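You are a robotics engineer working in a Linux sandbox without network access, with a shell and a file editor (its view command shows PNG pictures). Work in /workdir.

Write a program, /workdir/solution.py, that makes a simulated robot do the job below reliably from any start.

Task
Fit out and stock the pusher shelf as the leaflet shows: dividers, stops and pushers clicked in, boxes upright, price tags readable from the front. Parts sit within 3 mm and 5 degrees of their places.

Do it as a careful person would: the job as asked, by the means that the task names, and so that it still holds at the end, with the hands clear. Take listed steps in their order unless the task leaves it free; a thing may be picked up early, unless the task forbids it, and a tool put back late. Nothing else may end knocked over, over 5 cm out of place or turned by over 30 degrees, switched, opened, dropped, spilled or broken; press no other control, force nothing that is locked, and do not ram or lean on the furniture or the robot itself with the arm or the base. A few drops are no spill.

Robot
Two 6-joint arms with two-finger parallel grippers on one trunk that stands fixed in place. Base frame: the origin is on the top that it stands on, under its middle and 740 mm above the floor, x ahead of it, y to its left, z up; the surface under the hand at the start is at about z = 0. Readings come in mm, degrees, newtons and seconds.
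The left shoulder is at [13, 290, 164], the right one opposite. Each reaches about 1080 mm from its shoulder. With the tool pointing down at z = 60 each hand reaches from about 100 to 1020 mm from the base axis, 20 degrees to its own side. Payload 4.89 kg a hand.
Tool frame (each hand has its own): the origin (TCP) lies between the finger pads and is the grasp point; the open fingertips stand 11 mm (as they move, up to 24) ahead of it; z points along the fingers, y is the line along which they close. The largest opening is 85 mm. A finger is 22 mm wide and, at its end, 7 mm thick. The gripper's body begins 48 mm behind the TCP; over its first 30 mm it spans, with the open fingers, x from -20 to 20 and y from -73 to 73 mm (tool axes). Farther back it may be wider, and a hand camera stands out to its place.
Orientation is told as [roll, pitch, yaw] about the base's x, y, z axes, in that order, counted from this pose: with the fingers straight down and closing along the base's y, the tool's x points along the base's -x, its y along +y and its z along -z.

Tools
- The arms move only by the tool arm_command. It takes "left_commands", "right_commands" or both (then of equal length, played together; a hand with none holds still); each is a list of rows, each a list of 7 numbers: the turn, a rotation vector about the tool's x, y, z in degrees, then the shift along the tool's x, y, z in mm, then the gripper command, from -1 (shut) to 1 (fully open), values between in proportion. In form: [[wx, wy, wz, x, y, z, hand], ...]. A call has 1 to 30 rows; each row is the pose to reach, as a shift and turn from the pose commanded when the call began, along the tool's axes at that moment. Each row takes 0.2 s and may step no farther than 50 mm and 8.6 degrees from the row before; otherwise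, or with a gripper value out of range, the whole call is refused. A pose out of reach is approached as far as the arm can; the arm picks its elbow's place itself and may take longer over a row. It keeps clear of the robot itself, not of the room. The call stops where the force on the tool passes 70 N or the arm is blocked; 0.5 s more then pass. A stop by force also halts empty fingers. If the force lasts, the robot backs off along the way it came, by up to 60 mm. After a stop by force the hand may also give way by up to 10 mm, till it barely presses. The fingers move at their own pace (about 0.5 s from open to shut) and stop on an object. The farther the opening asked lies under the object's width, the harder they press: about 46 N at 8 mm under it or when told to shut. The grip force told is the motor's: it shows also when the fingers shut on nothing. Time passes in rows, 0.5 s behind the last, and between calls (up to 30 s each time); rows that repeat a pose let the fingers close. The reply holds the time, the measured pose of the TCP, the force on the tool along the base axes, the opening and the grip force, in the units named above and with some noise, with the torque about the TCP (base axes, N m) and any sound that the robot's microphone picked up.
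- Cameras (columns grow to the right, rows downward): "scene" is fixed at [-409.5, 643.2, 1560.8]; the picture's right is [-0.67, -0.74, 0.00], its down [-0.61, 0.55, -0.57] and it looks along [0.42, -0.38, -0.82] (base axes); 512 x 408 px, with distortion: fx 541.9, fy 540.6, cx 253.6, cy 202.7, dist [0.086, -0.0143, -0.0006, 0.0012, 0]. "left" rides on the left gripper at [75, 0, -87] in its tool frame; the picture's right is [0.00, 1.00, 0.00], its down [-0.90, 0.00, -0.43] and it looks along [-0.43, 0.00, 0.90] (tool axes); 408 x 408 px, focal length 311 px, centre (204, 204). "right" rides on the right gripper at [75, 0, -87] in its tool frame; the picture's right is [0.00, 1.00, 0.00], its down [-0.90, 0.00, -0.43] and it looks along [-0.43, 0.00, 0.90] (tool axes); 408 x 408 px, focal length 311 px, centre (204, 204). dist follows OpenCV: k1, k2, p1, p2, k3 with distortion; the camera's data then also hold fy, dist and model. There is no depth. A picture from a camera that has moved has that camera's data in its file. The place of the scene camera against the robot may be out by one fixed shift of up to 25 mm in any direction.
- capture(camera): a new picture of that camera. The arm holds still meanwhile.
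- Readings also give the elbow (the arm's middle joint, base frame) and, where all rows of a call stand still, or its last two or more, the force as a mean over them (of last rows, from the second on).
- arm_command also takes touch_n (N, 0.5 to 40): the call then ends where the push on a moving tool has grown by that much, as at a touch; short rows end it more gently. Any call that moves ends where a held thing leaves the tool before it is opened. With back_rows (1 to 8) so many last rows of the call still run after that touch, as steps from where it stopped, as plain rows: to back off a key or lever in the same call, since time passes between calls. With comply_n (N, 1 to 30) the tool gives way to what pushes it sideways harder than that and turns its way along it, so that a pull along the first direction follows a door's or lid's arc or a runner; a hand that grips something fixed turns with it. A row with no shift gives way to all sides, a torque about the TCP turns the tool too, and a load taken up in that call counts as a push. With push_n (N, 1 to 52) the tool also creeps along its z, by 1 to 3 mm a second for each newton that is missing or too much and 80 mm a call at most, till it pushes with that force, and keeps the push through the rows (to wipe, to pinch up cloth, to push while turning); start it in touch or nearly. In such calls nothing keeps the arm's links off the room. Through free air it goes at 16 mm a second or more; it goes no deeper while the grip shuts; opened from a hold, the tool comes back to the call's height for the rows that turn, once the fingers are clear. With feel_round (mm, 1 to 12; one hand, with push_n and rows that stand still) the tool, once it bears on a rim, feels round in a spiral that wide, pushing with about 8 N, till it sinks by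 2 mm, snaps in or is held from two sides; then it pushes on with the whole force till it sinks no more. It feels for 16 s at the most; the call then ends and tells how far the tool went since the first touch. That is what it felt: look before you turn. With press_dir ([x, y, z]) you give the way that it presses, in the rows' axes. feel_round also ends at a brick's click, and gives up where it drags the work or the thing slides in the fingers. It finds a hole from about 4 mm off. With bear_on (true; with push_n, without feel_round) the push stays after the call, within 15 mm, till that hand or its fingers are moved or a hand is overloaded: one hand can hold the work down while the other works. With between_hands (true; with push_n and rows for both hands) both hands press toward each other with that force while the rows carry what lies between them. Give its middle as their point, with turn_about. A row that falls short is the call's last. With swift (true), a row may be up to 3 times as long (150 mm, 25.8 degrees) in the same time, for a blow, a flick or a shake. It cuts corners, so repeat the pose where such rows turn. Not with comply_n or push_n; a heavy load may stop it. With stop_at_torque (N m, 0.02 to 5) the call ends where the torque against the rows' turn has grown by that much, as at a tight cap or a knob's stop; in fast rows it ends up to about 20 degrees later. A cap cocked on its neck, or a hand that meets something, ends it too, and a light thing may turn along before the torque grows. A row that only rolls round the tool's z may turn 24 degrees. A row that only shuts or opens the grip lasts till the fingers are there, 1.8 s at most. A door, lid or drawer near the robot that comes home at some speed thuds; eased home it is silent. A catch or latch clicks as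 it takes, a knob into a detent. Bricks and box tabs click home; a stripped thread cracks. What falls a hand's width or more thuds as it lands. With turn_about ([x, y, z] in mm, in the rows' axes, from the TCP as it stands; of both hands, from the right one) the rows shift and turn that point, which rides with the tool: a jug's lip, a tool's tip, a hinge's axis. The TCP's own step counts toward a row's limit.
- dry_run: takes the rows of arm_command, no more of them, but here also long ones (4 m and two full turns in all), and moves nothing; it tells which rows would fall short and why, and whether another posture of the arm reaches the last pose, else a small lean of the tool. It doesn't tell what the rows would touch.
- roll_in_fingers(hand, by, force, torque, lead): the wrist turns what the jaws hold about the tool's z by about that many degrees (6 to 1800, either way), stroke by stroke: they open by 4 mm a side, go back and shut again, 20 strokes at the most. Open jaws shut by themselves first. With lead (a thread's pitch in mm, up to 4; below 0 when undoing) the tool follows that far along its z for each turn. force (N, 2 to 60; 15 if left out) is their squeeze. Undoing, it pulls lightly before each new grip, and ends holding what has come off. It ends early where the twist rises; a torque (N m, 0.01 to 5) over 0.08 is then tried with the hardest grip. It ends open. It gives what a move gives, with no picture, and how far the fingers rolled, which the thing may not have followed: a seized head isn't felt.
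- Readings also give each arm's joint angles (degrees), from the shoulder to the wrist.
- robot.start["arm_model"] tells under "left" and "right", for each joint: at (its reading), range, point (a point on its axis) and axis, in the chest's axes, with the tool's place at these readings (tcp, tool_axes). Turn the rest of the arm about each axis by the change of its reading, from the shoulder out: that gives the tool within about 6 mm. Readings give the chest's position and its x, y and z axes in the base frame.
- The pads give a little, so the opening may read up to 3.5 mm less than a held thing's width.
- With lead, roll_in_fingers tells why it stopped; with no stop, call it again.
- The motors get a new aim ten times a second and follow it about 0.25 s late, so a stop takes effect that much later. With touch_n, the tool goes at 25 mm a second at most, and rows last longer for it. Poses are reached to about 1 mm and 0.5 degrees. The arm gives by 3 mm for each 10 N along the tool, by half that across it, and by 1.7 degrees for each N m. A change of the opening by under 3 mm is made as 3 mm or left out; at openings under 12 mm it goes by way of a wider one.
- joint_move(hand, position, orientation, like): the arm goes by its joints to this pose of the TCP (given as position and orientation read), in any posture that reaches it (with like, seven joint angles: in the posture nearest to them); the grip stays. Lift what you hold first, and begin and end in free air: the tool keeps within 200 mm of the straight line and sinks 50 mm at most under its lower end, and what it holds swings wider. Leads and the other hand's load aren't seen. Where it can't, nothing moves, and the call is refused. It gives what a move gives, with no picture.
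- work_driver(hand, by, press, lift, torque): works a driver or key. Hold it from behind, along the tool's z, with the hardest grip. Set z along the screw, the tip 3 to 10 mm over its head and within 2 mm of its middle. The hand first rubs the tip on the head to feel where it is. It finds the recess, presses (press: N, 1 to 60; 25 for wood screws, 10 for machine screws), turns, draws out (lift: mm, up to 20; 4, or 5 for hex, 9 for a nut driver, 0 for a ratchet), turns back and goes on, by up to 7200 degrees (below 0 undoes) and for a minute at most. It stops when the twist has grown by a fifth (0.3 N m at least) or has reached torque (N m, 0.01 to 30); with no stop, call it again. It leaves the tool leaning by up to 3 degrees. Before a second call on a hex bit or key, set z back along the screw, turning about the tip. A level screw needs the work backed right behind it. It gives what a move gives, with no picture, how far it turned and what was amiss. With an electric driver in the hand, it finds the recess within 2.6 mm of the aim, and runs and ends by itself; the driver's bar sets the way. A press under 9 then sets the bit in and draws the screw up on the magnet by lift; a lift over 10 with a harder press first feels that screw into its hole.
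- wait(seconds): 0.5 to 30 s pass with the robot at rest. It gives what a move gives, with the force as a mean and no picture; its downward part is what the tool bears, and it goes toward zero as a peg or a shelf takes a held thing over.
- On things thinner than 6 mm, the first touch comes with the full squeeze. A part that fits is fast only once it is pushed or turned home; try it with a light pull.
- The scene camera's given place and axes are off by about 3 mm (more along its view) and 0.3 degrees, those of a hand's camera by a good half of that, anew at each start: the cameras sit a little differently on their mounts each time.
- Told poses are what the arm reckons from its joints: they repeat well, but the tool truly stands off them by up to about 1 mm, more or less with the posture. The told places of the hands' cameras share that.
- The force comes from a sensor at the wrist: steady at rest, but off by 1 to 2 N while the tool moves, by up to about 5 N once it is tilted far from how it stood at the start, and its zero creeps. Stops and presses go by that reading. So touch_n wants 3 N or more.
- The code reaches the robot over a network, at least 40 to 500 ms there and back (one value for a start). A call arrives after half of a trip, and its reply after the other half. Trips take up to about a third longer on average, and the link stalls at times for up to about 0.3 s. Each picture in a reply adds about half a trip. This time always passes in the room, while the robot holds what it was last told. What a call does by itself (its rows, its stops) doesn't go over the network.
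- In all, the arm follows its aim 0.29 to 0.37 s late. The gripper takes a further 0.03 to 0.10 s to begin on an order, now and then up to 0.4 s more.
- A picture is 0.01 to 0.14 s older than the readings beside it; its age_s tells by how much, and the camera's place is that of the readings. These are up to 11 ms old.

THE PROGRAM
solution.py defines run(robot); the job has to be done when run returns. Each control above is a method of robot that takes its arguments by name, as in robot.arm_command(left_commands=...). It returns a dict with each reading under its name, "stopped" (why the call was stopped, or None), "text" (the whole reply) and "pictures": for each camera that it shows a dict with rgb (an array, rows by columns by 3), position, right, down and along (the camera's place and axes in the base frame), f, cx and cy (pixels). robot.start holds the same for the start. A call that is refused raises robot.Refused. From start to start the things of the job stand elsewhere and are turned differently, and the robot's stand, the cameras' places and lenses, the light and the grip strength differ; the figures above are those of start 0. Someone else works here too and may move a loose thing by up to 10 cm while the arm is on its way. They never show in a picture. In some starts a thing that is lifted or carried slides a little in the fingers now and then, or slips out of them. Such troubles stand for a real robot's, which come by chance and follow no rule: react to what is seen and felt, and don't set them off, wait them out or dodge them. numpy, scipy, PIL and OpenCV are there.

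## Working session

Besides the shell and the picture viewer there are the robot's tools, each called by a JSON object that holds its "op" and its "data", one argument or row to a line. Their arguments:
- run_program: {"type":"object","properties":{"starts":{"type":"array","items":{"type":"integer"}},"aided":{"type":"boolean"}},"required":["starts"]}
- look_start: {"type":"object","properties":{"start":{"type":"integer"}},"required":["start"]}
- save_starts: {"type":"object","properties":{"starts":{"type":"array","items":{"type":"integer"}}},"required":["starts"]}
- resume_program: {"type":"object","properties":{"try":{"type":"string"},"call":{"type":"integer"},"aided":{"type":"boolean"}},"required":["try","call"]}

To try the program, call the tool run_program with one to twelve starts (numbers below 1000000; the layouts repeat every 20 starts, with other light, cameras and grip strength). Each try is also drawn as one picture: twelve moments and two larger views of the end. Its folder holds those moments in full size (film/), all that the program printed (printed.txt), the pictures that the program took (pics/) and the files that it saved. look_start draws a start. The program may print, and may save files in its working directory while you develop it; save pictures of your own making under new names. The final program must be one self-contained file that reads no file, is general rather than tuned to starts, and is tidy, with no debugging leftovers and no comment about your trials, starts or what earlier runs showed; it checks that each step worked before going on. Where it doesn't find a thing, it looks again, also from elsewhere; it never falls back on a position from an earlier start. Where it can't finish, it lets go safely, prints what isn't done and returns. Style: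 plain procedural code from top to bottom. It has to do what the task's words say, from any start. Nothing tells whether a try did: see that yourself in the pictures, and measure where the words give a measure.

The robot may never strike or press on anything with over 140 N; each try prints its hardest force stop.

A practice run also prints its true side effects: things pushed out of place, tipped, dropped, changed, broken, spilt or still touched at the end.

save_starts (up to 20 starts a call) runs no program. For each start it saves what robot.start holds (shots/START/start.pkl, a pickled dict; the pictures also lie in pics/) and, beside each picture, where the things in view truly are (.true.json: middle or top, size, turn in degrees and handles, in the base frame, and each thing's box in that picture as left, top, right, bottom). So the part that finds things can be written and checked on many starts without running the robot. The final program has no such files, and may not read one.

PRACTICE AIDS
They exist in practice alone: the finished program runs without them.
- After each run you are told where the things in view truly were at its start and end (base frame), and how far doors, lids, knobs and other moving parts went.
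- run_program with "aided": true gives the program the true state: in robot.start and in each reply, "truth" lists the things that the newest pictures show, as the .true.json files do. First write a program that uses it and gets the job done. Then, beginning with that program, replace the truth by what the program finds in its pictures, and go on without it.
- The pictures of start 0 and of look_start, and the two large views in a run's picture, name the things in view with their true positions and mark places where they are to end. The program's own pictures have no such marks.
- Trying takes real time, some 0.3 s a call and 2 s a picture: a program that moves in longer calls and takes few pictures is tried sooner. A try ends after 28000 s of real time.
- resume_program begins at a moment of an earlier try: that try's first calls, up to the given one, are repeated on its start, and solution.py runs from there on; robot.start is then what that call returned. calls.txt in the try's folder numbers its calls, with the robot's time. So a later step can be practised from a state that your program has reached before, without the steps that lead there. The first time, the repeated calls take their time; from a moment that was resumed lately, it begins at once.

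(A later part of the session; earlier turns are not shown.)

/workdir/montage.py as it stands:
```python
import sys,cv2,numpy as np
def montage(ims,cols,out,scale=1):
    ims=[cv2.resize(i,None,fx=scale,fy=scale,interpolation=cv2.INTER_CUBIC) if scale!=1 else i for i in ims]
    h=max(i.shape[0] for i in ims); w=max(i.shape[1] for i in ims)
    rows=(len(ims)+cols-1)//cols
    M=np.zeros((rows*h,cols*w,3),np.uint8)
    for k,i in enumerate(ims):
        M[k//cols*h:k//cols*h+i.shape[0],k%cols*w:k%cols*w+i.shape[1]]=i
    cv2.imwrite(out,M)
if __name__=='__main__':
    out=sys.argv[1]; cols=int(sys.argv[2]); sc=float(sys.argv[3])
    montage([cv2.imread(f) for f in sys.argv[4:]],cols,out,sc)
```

View /workdir/view/s1.png

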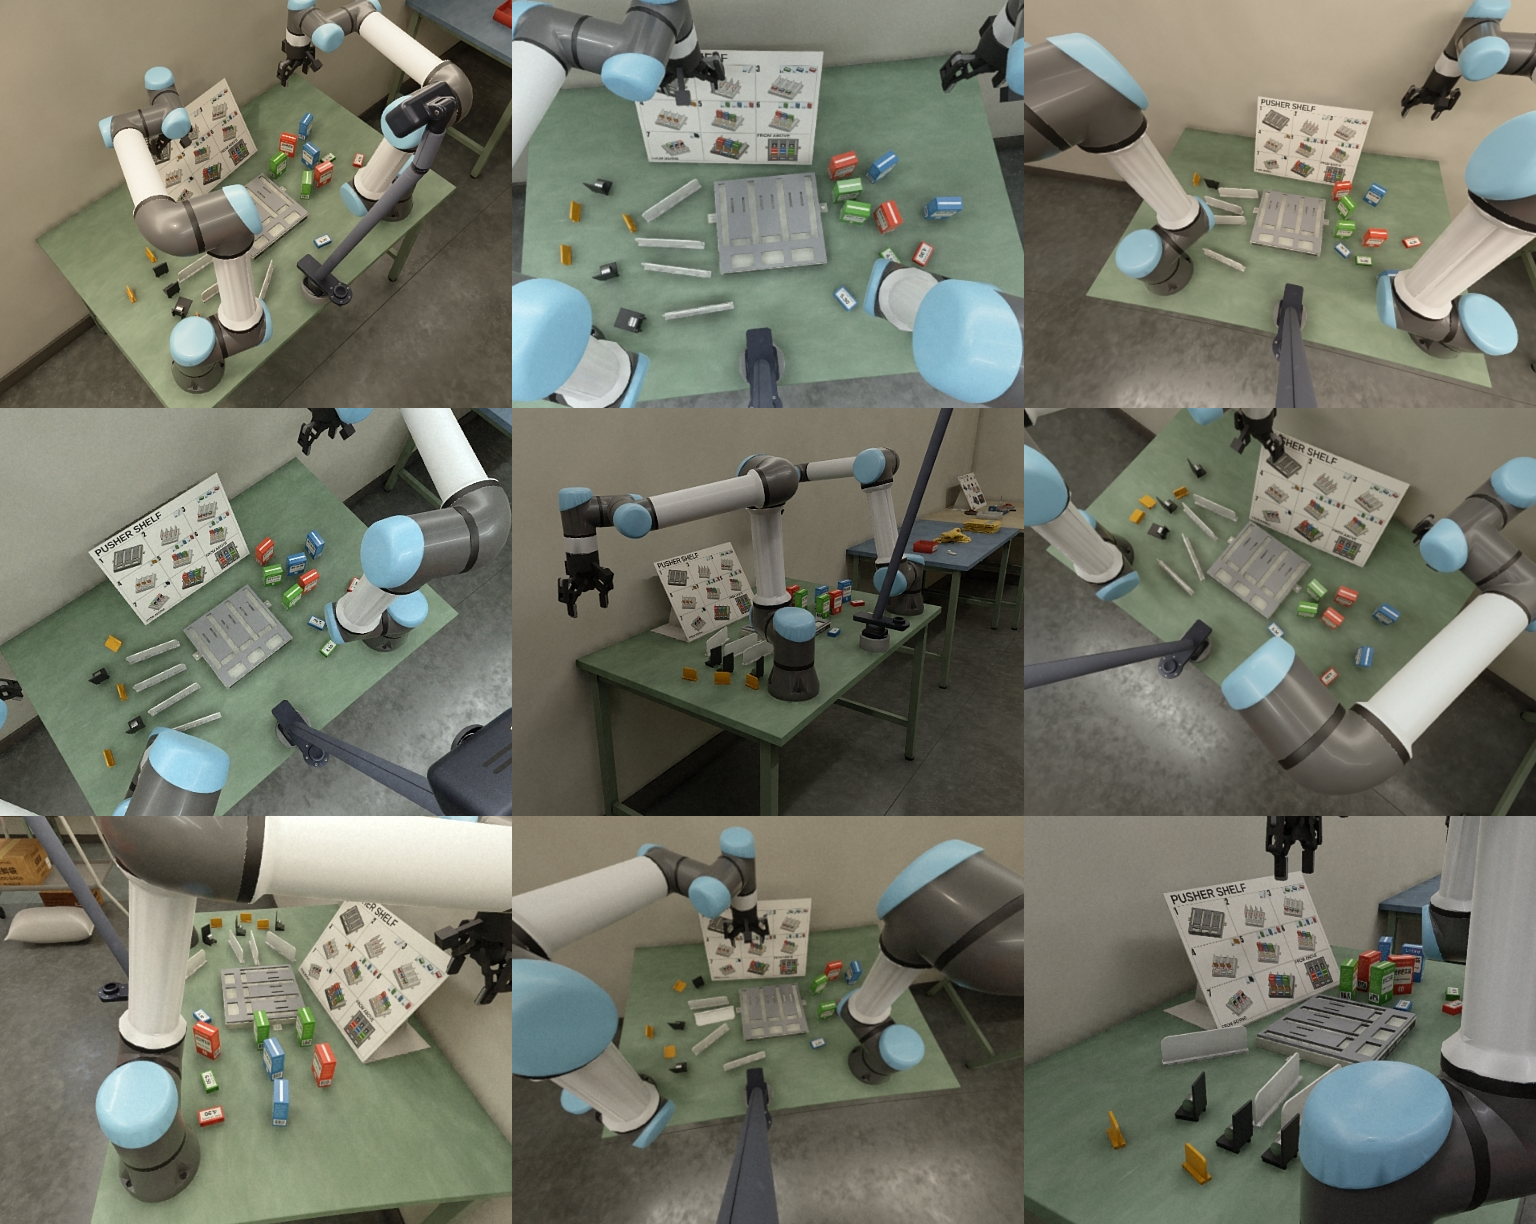

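View /workdir/view/s2.png

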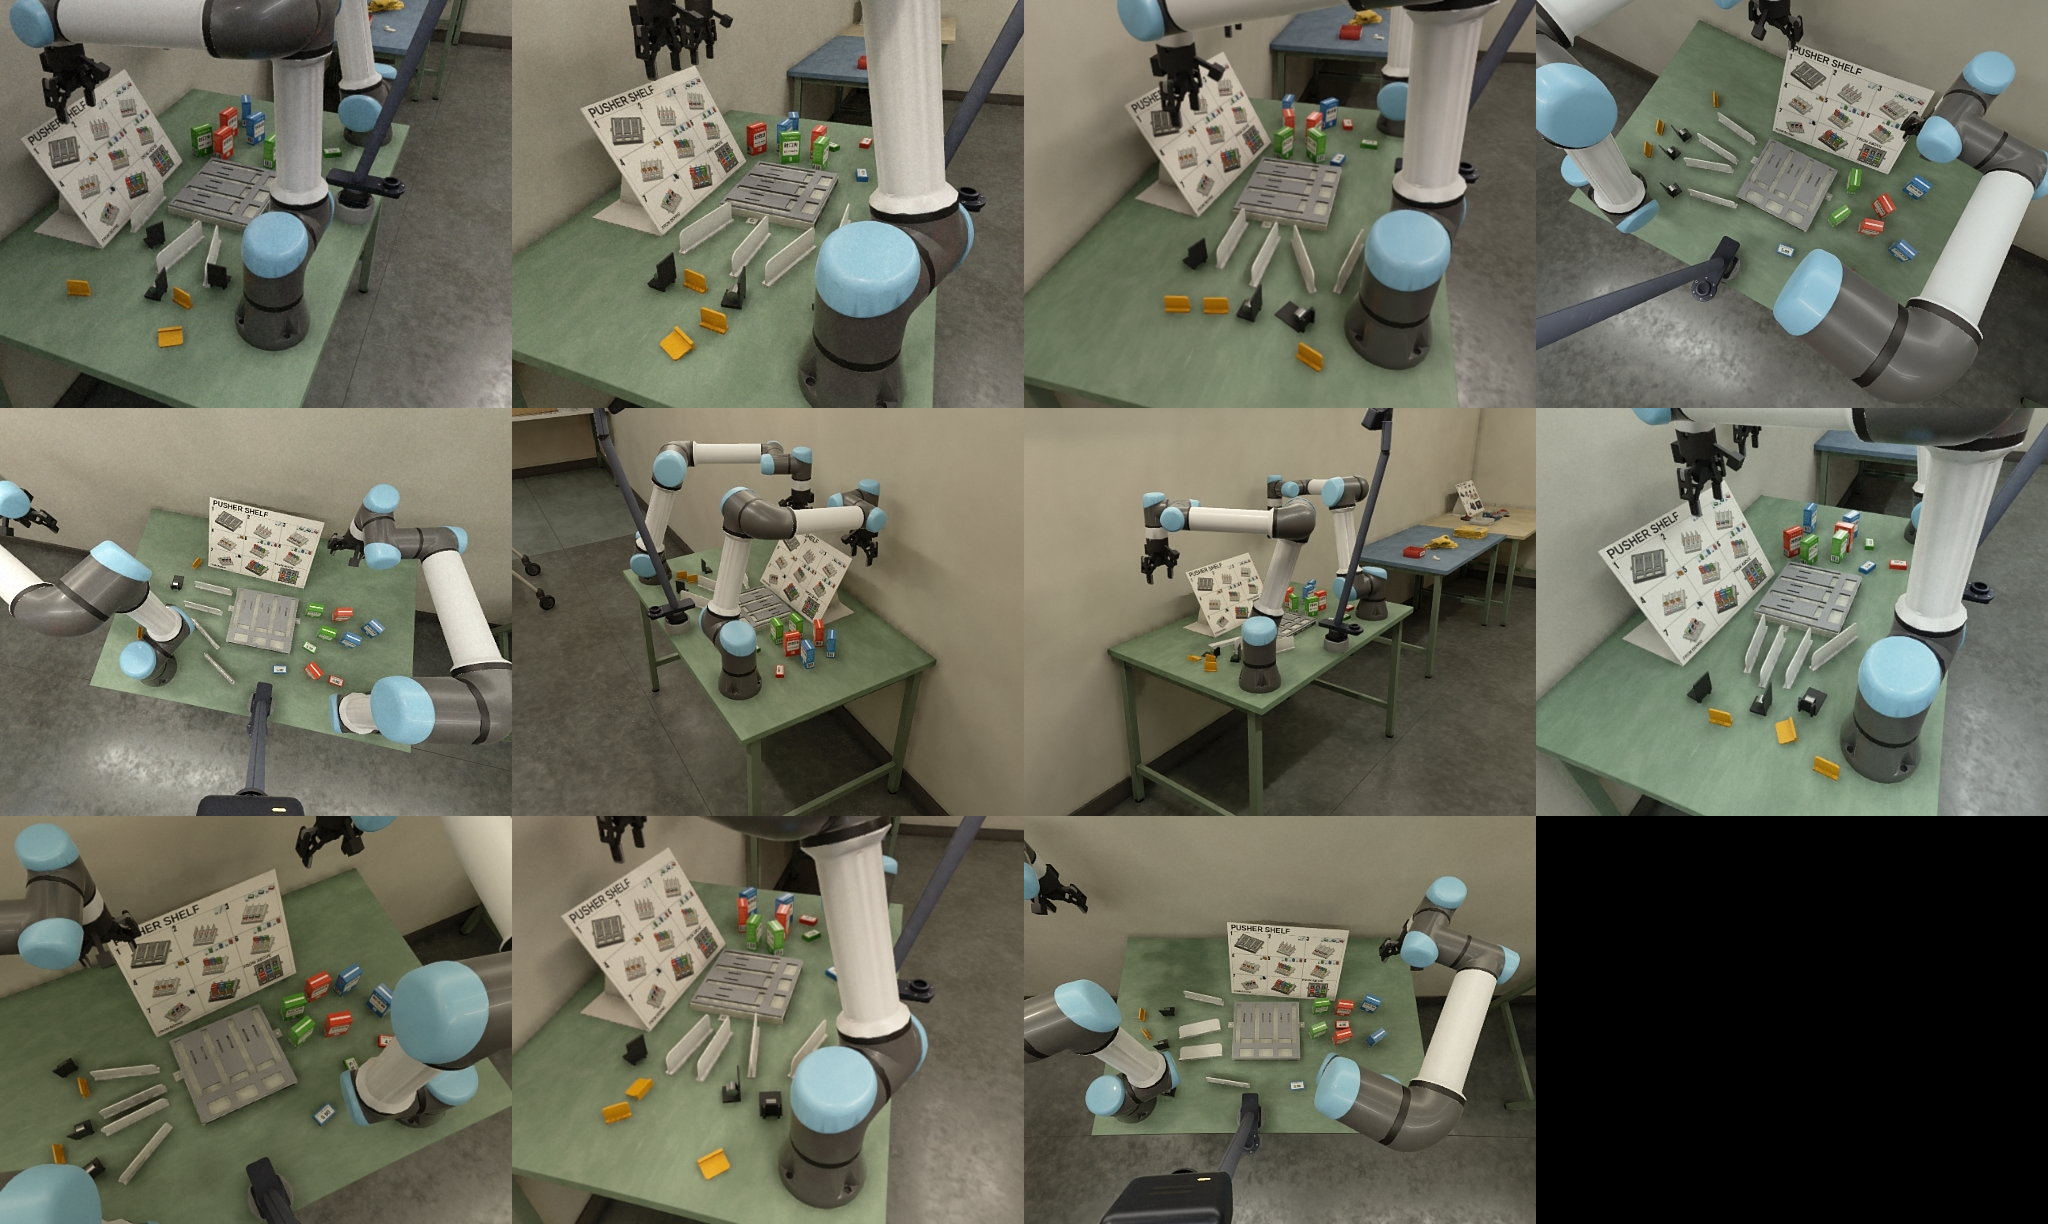

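```bash
cd /workdir; python3 - <<'E'
import json,pickle
for s in range(20):
    t=json.load(open(f'shots/{s}/pics/000_scene.true.json'))
    print('---',s, [k for k in t if k not in('things','time_s')])
    short={'mini zip bag box':'R','ice cube bag box':'B','bag clip box':'G','red price tag':'r','blue price tag':'b','green price tag':'g','shelf divider':'D','lane pusher':'P','front stop':'S'}
    out=[]
    for th in t['things']:
        n=short.get(th['name'],th['name'])
        ex={k:v for k,v in th.items() if k not in('name','centre','size','yaw','tilt','foot_top_z','box')}
        out.append(f"{n}({th['centre'][0]:.0f},{th['centre'][1]:.0f},{th['centre'][2]:.0f}|{th['yaw']:.0f}"+(f"|T{th['tilt']}" if th['tilt'] else '')+(str(ex) if ex else '')+(str(th['size']) if n not in 'RGBrgbDPS' else '')+')')
    print(' '.join(out))
E
```

```text
--- 0 []
R(281,-316,45|-99) R(458,-319,45|-152) r(255,-480,8|-62) B(368,-343,45|179) B(477,-429,45|-71) b(107,-138,8|-106) G(286,-239,45|-49) G(414,-228,45|-86) g(334,-403,8|-93) D(113,114,27|31) D(202,207,27|-5) D(303,220,27|-4) D(420,188,27|-14) P(233,346,18|29|T90) S(439,311,18|-6) P(299,337,33|-90)
--- 1 []
R(298,-329,45|-168) R(439,-241,45|-78) r(209,-407,8|143) B(308,-461,45|-95) B(425,-337,45|-60) b(122,-208,8|-145) G(317,-253,45|-106) G(373,-243,45|-87) g(204,-329,8|-154) D(128,135,27|3) D(227,182,27|-13) D(293,195,27|-8) D(400,186,27|31) S(290,442,18|4) P(122,294,18|159|T90) S(355,294,18|25)
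--- 2 []
R(296,-250,45|-84) R(476,-129,45|-72) r(324,-392,8|-66) B(166,-296,45|-78) B(480,-256,45|-119) b(245,-154,8|52) G(308,-146,45|-84) G(402,-150,45|-140) g(221,-226,8|-84) D(130,252,27|-13) D(276,295,27|10) D(337,319,27|-9) D(404,277,27|7) S(442,475,18|7) P(434,396,33|-92) leaflet(630,35,133|-92[420.0, 193.0, 265.0])
--- 3 []
R(316,-326,45|-95) R(487,-286,45|-81) r(221,-452,8|-67) B(389,-336,45|-113) B(405,-431,45|-7) b(200,-270,8|25) G(307,-252,45|-87) G(404,-251,45|-114) g(116,-244,8|-81) D(188,214,27|-19) D(280,218,27|-7) D(438,189,27|-16) D(359,217,27|-12) S(259,450,18|-12) S(394,329,18|-16) P(289,345,33|-98)
--- 4 []
R(275,-228,45|-98) R(445,-181,45|-91) r(240,-363,8|55) B(345,-245,45|-93) B(310,-376,45|-104) b(164,-19,8|-84) G(285,-149,45|-90) G(388,-155,45|-85) D(264,300,27|-5) D(337,307,27|-6) D(432,316,27|14) S(166,478,18|-9) P(195,421,33|-81) S(251,509,18|32) P(291,449,33|-95) S(347,545,18|11)
--- 5 []
R(325,-287,45|-92) R(408,-279,45|-75) r(179,-386,8|169) B(286,-432,45|24) B(437,-411,45|-88) b(193,-168,8|-99) G(300,-209,45|-63) G(367,-196,45|-98) D(135,203,27|-6) D(221,199,27|-29) D(330,261,27|-8) D(403,251,27|12) S(220,448,6|-172|T101) P(223,355,18|-165|T90) S(376,383,18|-24) P(316,383,33|-93)
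--- 6 []
R(157,-153,45|142) R(423,-266,45|-87) r(158,-343,8|-171) B(306,-352,45|-100) B(311,-234,45|-77) b(142,-25,8|-59) G(296,-135,45|-87) G(410,-137,45|-87) g(157,-251,8|-74) D(110,207,27|-37) D(268,318,27|12) D(332,302,27|2) D(426,297,27|29) S(328,544,18|-12) P(177,392,33|-135) S(207,515,18|3)
--- 7 []
R(291,-384,45|-76) R(464,-379,45|-82) B(321,-545,45|-88) B(440,-462,45|-2) b(160,-252,8|-77) G(278,-304,45|-84) G(400,-303,45|-64) D(126,34,27|12) D(228,154,27|35) D(332,139,5|-174|T98) D(389,160,27|2) S(202,310,6|6|T101) P(135,266,33|-89) S(292,389,18|2) P(307,279,33|-101) S(498,284,6|-29|T101)
--- 8 []
R(306,-396,45|42) R(380,-385,45|-97) r(159,-349,8|-112) B(309,-502,45|6) B(394,-528,45|-76) b(258,-290,8|-84) G(321,-319,45|-102) G(394,-296,45|-78) g(186,-429,8|-74) D(241,168,27|-6) D(303,169,27|6) D(494,113,27|-39) P(229,287,33|-90) S(306,367,18|-18) P(300,293,33|-89) S(448,370,18|-29)
--- 9 []
R(426,-131,45|-100) R(465,-254,45|-100) B(375,-257,45|-107) B(451,-356,45|-63) G(277,-149,45|-98) G(494,-127,45|-120) g(130,-265,8|-149) D(248,310,27|16) D(328,312,27|-11) D(480,204,27|2) S(226,539,6|-148|T101) P(204,361,33|-177) S(251,446,18|-14) P(315,445,33|-85) S(466,502,18|16) P(409,298,33|-121)
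--- 10 []
R(304,-326,45|-94) R(490,-287,45|-116) r(182,-462,8|-94) B(418,-342,45|-95) B(414,-418,45|-68) b(154,-226,8|-76) G(276,-239,45|-93) G(374,-259,45|31) g(282,-397,8|-26) D(143,90,27|1) D(217,209,27|-18) D(302,205,27|-4) D(417,178,27|-15) S(321,462,6|155|T101) S(361,333,18|-9) P(280,342,33|-80)
--- 11 []
R(322,-252,45|-103) R(404,-255,45|-68) r(228,-383,8|-77) B(295,-374,45|-126) B(432,-368,45|-90) b(226,-142,8|-104) G(295,-147,45|133) G(389,-130,45|-113) g(146,-262,8|-4) D(142,281,27|-12) D(239,299,27|27) D(318,307,27|-4) D(405,276,27|-2) S(181,516,18|-21) P(224,435,18|62|T90) S(372,457,18|14)
--- 12 []
R(306,-346,45|-74) R(386,-354,45|-126) B(284,-458,45|-106) B(492,-421,45|-102) b(126,-144,8|-82) G(294,-246,45|-27) G(417,-237,45|-161) D(165,142,27|11) D(257,212,27|17) D(322,216,27|-6) D(417,197,27|-9) S(212,422,18|28) P(133,271,33|-114) S(300,431,18|23) P(242,345,33|-105) S(482,321,18|31)
--- 13 []
R(154,-169,45|-130) R(395,-250,45|-78) r(140,-264,8|-98) B(298,-291,45|-104) B(362,-371,45|53) b(141,-48,8|-81) G(307,-199,45|-99) G(391,-141,45|-89) g(249,-150,8|-110) D(99,182,27|-33) D(222,269,27|-36) D(324,301,27|-4) D(416,280,27|-3) S(176,523,18|13) P(299,437,33|-90) S(517,378,18|-24)
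--- 14 []
R(307,-357,45|168) R(428,-351,45|-115) r(212,-433,8|-122) B(323,-438,45|-101) B(432,-429,45|-127) G(299,-263,45|-98) G(377,-273,45|-90) g(186,-279,8|7) D(128,112,27|30) D(237,187,27|27) D(395,195,27|-13) S(162,351,18|-10) P(118,235,33|-52) S(190,298,18|-10) P(286,349,33|-88) leaflet(563,-54,133|-86[420.0, 193.0, 265.0])
--- 15 []
R(301,-349,45|-99) R(451,-301,45|-69) r(184,-425,8|86) B(429,-469,45|-75) B(394,-387,45|-94) G(286,-253,45|-114) G(375,-231,45|-37) g(138,-308,8|-96) D(168,172,27|-20) D(311,198,27|7) D(390,223,5|-19|T98) S(270,450,18|29) S(310,406,18|8) P(253,330,33|-60) S(389,414,6|-1|T101) P(361,352,18|105|T90)
--- 16 []
R(311,-246,45|175) R(455,-157,45|-121) r(121,-201,8|11) B(309,-324,45|-113) B(457,-333,45|-92) b(207,-154,8|-111) G(308,-181,45|-97) G(389,-123,45|-105) g(231,-293,8|-77) D(204,225,27|-25) D(271,288,27|0) D(330,304,27|5) D(383,280,27|9) S(139,510,18|-5) P(209,379,18|-7|T90) S(234,465,6|123|T101)
--- 17 []
R(295,-328,45|-103) R(411,-330,45|-86) r(207,-439,8|-121) B(306,-464,45|16) B(395,-414,45|-79) b(111,-199,8|-74) G(313,-236,45|-74) G(384,-247,45|-97) g(185,-320,8|175) D(203,221,27|28) D(292,217,27|3) D(329,210,27|1) D(407,206,27|-18) P(222,342,33|-74) S(285,405,18|-3) P(317,340,33|-92)
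--- 18 []
R(302,-334,45|-89) R(432,-345,45|-69) r(240,-436,8|-13) B(316,-416,45|-115) B(439,-428,45|-112) b(112,-155,8|-36) G(301,-231,45|-54) G(370,-254,45|-91) g(214,-344,8|-127) D(129,163,27|-17) D(248,183,27|12) D(325,215,27|-5) D(383,216,27|-13) S(238,469,6|-134|T101) P(176,317,18|17|T90) S(442,345,6|78|T101)
--- 19 []
R(287,-332,45|-75) R(403,-348,45|-97) r(347,-345,8|-89) B(283,-456,45|-55) B(421,-450,45|65) b(111,-163,8|-84) G(312,-244,45|-69) G(411,-260,45|-82) D(123,89,27|-9) D(240,200,5|6|T98) D(334,213,5|13|T98) D(456,203,27|-13) P(92,298,33|-99) S(387,438,18|2) P(268,345,33|-75) S(309,413,18|39)
```

```bash
cd /workdir; mkdir -p dev; cat > dev/base0.py <<'E'
import numpy as np, cv2, pickle
from scipy.spatial.transform import Rotation as Rot
R0=np.diag([-1.,1.,-1.])
S={}
def ori(rpy): return Rot.from_euler('xyz',rpy,degrees=True).as_matrix()@R0
def pose(h):
    r=S['last']; return np.array(r[h+'_position'],float),ori(r[h+'_orientation'])
def call(robot,name,**k):
    r=getattr(robot,name)(**k)
    if 'left_position' in r: S['last']=r
    return r
def rows_to(h,p,R,g,step=45,turn=8):
    p0,Ra=pose(h)
    d=Ra.T@(np.array(p,float)-p0); w=Rot.from_matrix(Ra.T@R).as_rotvec(degrees=True)
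    n=int(max(1,np.ceil(np.linalg.norm(d)/step),np.ceil(np.linalg.norm(w)/turn)))
    return [[*(w*k/n),*(d*k/n),g] for k in range(1,n+1)]
def move(robot,h,p,R,g=1,step=45,turn=8,hold=1,**k):
    while True:
        rows=rows_to(h,p,R,g,step,turn)
        last=len(rows)+hold<=30
        rows=(rows+[rows[-1]]*hold)[:30] if last else rows[:28]
        r=call(robot,'arm_command',**{h+'_commands':[[float(x) for x in a] for a in rows]},**k)
        if last or r['stopped']: break
    q,Rq=pose(h)
    print('move',h,np.round(p,1),'err',np.round(q-p,1),round(np.degrees(Rot.from_matrix(Rq.T@R).magnitude()),2),r['stopped'],r['clock'],list(r.get('pictures',{})),r[h+'_joint angles'])
    return r
CAMP=np.array([75.,0,-87]); a=np.radians(25.5)
CAMR=np.array([[0,1,0],[-np.cos(a),0,-np.sin(a)],[-np.sin(a),0,np.cos(a)]]).T
def look_pose(target,dist,yaw,tilt):
    # camera looks at target; tilt from vertical toward the heading yaw
    R=ori([0,-(tilt-25.5),yaw]); al=R@CAMR[:,2]
    c=np.array(target,float)-al*dist
    return c-R@CAMP,R
def snap(robot,h,name):
    r=robot.capture(camera=h)
    pickle.dump(r,open(name+'.pkl','wb'))
    return r
E
cat dev/base0.py > solution.py; cat >> solution.py <<'E'
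def run(robot):
    S['last']=robot.start
    print([a for a in dir(robot) if not a.startswith('_')])
    p,R=pose('left'); move(robot,'left',[p[0]-100,p[1],400],R)
    p,R=pose('right'); move(robot,'right',[400,-500,400],R)
    r=move(robot,'left',*look_pose([560,-40,140],380,0,50))
    print(r['text']); print(r.keys())
    r=snap(robot,'left','leaf_all'); print(r['text'],r.keys())
    k=0
    for (x,z) in [(575,205),(535,130),(495,55)]:
        for y in [90,-45,-180]:
            move(robot,'left',*look_pose([x,y,z],205,0,52))
            snap(robot,'left',f'leaf{k}'); k+=1
    move(robot,'left',*look_pose([330,-40,20],400,0,10))
    snap(robot,'left','shelf')
    snap(robot,'scene','scene')
E
```

```text
(no output)
```

{"op": "run_program", "data": {
  "starts": [1],
  "aided": true
}}

```text
start 1: the program ran to its end; ended at 28 s after 25 calls; force stops 0; side effects: none; picture: runs/003_start1/film.png
truly, at the start (base frame, mm): mini zip bag box middle [298.0, -329.0, 45.0], turned -168.0 degrees; mini zip bag box middle [439.0, -241.0, 45.0], turned -78.0 degrees; red price tag middle [209.0, -407.0, 8.0], turned 143.0 degrees; ice cube bag box middle [308.0, -461.0, 45.0], turned -95.0 degrees; ice cube bag box middle [425.0, -337.0, 45.0], turned -60.0 degrees; blue price tag middle [122.0, -208.0, 8.0], turned -145.0 degrees; bag clip box middle [317.0, -253.0, 45.0], turned -106.0 degrees; bag clip box middle [373.0, -243.0, 45.0], turned -87.0 degrees; green price tag middle [204.0, -329.0, 8.0], turned -154.0 degrees; shelf divider middle [128.0, 135.0, 27.0], turned 3.0 degrees; shelf divider middle [227.0, 182.0, 27.0], turned -13.0 degrees; shelf divider middle [293.0, 195.0, 27.0], turned -8.0 degrees; shelf divider middle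 [400.0, 186.0, 27.0], turned 31.0 degrees; front stop middle [290.0, 442.0, 18.0], turned 4.0 degrees; lane pusher middle [122.0, 294.0, 18.0], turned 159.0 degrees; front stop middle [355.0, 294.0, 18.0], turned 25.0 degrees
truly, at the end (base frame, mm): mini zip bag box middle [298.0, -329.0, 45.0], turned -168.0 degrees; mini zip bag box middle [439.0, -241.0, 45.0], turned -78.0 degrees; red price tag middle [209.0, -407.0, 8.0], turned 143.0 degrees; ice cube bag box middle [308.0, -461.0, 45.0], turned -95.0 degrees; ice cube bag box middle [425.0, -337.0, 45.0], turned -60.0 degrees; blue price tag middle [122.0, -208.0, 8.0], turned -145.0 degrees; bag clip box middle [317.0, -253.0, 45.0], turned -106.0 degrees; bag clip box middle [373.0, -243.0, 45.0], turned -87.0 degrees; shelf divider middle [128.0, 135.0, 27.0], turned 3.0 degrees; shelf divider middle [227.0, 182.0, 27.0], turned -13.0 degrees; shelf divider middle [293.0, 195.0, 27.0], turned -8.0 degrees; shelf divider middle [400.0, 186.0, 27.0], turned 31.0 degrees; front stop middle [290.0, 442.0, 18.0], turned 4.0 degrees; lane pusher middle [122.0, 294.0, 18.0], turned 159.0 degrees; front stop middle [355.0, 294.0, 18.0], turned 25.0 degrees; lane pusher middle [242.0, 343.0, 33.0], turned -79.0 degrees
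-40.  336.2] err [-0.5  0.   0.2] 0.18 None 5.3 [] [49.8, 0.6, 0.0, 98.3, 115.4, 108.4, 47.2]
clock: 5.3
left_position: [372.7, -40.0, 336.4]
left_orientation: [-0.2, -24.5, 0.1]
left_contact_force: [0.4, 0.0, -0.6]
left_wrist_torque: [-0.02, 0.05, -0.04]
left_opening: 85.3
left_finger_force: 0.1
left_joint angles: [49.8, 0.6, 0.0, 98.3, 115.4, 108.4, 47.2]
left_elbow: [58.0, 412.1, 589.1]
right_position: [399.5, -500.2, 399.8]
right_orientation: [0.0, 0.0, 0.0]
right_contact_force: [0.4, 0.0, -0.9]
right_wrist_torque: [0.02, 0.06, 0.0]
right_opening: 85.3
right_finger_force: 0.0
right_joint angles: [-35.8, -22.2, 0.0, 99.8, 77.6, 90.0, -35.9]
right_elbow: [-65.9, -320.1, 557.0]
left joints allow a turn about the tool's z of: [220.0, -120.0]
chest position: [-0.1, -0.0, 163.9]
chest axes: [[1.0, 0.0, 0.0], [0.0, 1.0, 0.0], [0.0, 0.0, 1.0]]
dict_keys(['stopped', 'text', 'clock', 'left_position', 'left_orientation', 'left_contact_force', 'left_wrist_torque', 'left_opening', 'left_finger_force', 'left_joint angles', 'left_elbow', 'right_position', 'right_orientation', 'right_contact_force', 'right_wrist_torque', 'right_opening', 'right_finger_force', 'right_joint angles', 'right_elbow', "left joints allow a turn about the tool's z of", 'chest position', 'chest axes', 'truth', 'pictures'])
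taken dict_keys(['stopped', 'text', 'taken', 'truth', 'pictures'])
move left [519.4  90.  286.8] err [1.  0.8 0.2] 0.21 None 7.6 [] [26.9, 0.1, 0.0, 108.6, 132.6, 101.6, 24.6]
move left [519.4 -45.  286.8] err [-1.  -1.2 -0.9] 0.29 None 9.7 [] [39.8, 13.4, 0.0, 93.0, 127.1, 106.5, 36.4]
move left [ 519.4 -180.   286.8] err [-0.6  0.2 -0.3] 0.14 None 11.5 [] [48.6, 28.2, 0.0, 71.6, 118.0, 109.7, 45.4]
move left [479.4  90.  211.8] err [0.1 0.4 0.4] 0.1 None 14.2 [] [29.4, 0.6, 0.0, 120.1, 144.2, 102.7, 26.7]
move left [479.4 -45.  211.8] err [ 0.1  0.3 -0.5] 0.1 None 16.3 [] [42.3, 14.0, 0.0, 103.8, 138.0, 107.6, 39.2]
move left [ 479.4 -180.   211.8] err [ 0.5 -0.8  0.3] 0.1 None 18.4 [] [51.2, 28.3, 0.0, 82.5, 128.1, 110.4, 48.0]
move left [439.4  90.  136.8] err [ 0.1  0.5 -0.6] 0.1 None 21.1 [] [32.3, 4.4, 0.0, 129.9, 157.3, 103.8, 29.4]
move left [439.4 -45.  136.8] err [-0.1 -0.5  0.7] 0.14 None 23.2 [] [45.4, 17.1, 0.0, 112.4, 148.7, 108.6, 42.2]
move left [ 439.4 -180.   136.8] err [-0.8  0.3  0.7] 0.29 None 25.1 [] [53.9, 30.2, 0.0, 91.4, 138.2, 110.9, 51.0]
move left [309.6 -40.  310. ] err [ 1.4  0.6 -0.1] 0.22 None 27.5 [] [41.6, 7.0, 0.0, 86.3, 81.6, 79.8, 40.4]
```

```bash
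cd /workdir; ls runs/003_start1 runs/003_start1/pics; head -c 1500 runs/003_start1/printed.txt; cat runs/003_start1/calls.txt | head; python3 - <<'E'
import pickle,cv2,numpy as np
from montage import montage
ims=[pickle.load(open(f'runs/003_start1/leaf{k}.pkl','rb'))['pictures']['left']['rgb'][::-1,::-1,::-1] for k in range(9)]
montage(ims,3,'view/leaf.png',1.5)
ims=[pickle.load(open(f'runs/003_start1/{k}.pkl','rb'))['pictures']['left']['rgb'][::-1,::-1,::-1] for k in ['leaf_all','shelf']]
montage(ims,2,'view/leaf2.png',2.4)
E
```

```text
runs/003_start1:
calls.txt
film
film.png
leaf0.pkl
leaf1.pkl
leaf2.pkl
leaf3.pkl
leaf4.pkl
leaf5.pkl
leaf6.pkl
leaf7.pkl
leaf8.pkl
leaf_all.pkl
pics
printed.txt
scene.pkl
shelf.pkl
solution.py

runs/003_start1/pics:
000_left.json
000_left.png
000_right.json
000_right.png
000_scene.json
000_scene.png
005_left.json
005_left.png
007_left.json
007_left.png
009_left.json
009_left.png
012_left.json
012_left.png
014_left.json
014_left.png
016_left.json
016_left.png
019_left.json
019_left.png
021_left.json
021_left.png
023_left.json
023_left.png
026_left.json
026_left.png
028_left.json
028_left.png
029_scene.json
029_scene.png
['Refused', 'start']
move left [453.3  90.  400. ] err [-0.1  0.   0.2] 0.0 None 1.8 [] [24.9, 1.0, 0.0, 81.2, 82.2, 90.0, 24.9]
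move right [ 400 -500  400] err [-0.3 -0.1 -0.1] 0.1 None 3.4 [] [-35.8, -22.2, 0.0, 99.8, 77.6, 90.0, -35.9]
move left [373.2 -40.  336.2] err [-0.5  0.   0.2] 0.18 None 5.3 [] [49.8, 0.6, 0.0, 98.3, 115.4, 108.4, 47.2]
clock: 5.3
left_position: [372.7, -40.0, 336.4]
left_orientation: [-0.2, -24.5, 0.1]
left_contact_force: [0.4, 0.0, -0.6]
left_wrist_torque: [-0.02, 0.05, -0.04]
left_opening: 85.3
left_finger_force: 0.1
left_joint angles: [49.8, 0.6, 0.0, 98.3, 115.4, 108.4, 47.2]
left_elbow: [58.0, 412.1, 589.1]
right_position: [399.5, -500.2, 399.8]
right_orientation: [0.0, 0.0, 0.0]
right_contact_force: [0.4, 0.0, -0.9]
right_wrist_torque: [0.02, 0.06, 0.0]
right_opening: 85.3
right_finger_force: 0.0
right_joint angles: [-35.8, -22.2, 0.0, 99.8, 77.6, 90.0, -35.9]
right_elbow: [-65.9, -320.1, 557.0]
left joints allow a turn about the tool's z of: [220.0, -120.0]
chest position: [-0.1, -0.0, 163.9]
chest axes: [[1.0, 0.0, 0.0], [0.0, 1.0, 0.0], [0.0, 0.0, 1.0]]
dict_keys(['stopped', 'text', 'clock', 'left_position', 'left_orientation', 'left_contact_force', 'left_wrist_torque', 'left_opening', 'left_finger_force', 'left_joint angles', 'left_elbow', 'right_position', 'right_orientation', 'right_contact_force', 'right_wrist_torque', 'right_opening', 'right_finger_force', 'right_joint angles', 'right_elbow', "left joints allow a turn about the tool'1 1.8 s arm_command
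2 3.4 s arm_command
3 5.3 s arm_command
4 5.4 s capture
5 7.6 s arm_command
6 7.7 s capture
7 9.7 s arm_command
8 9.8 s capture
9 11.5 s arm_command
10 11.7 s capture
```

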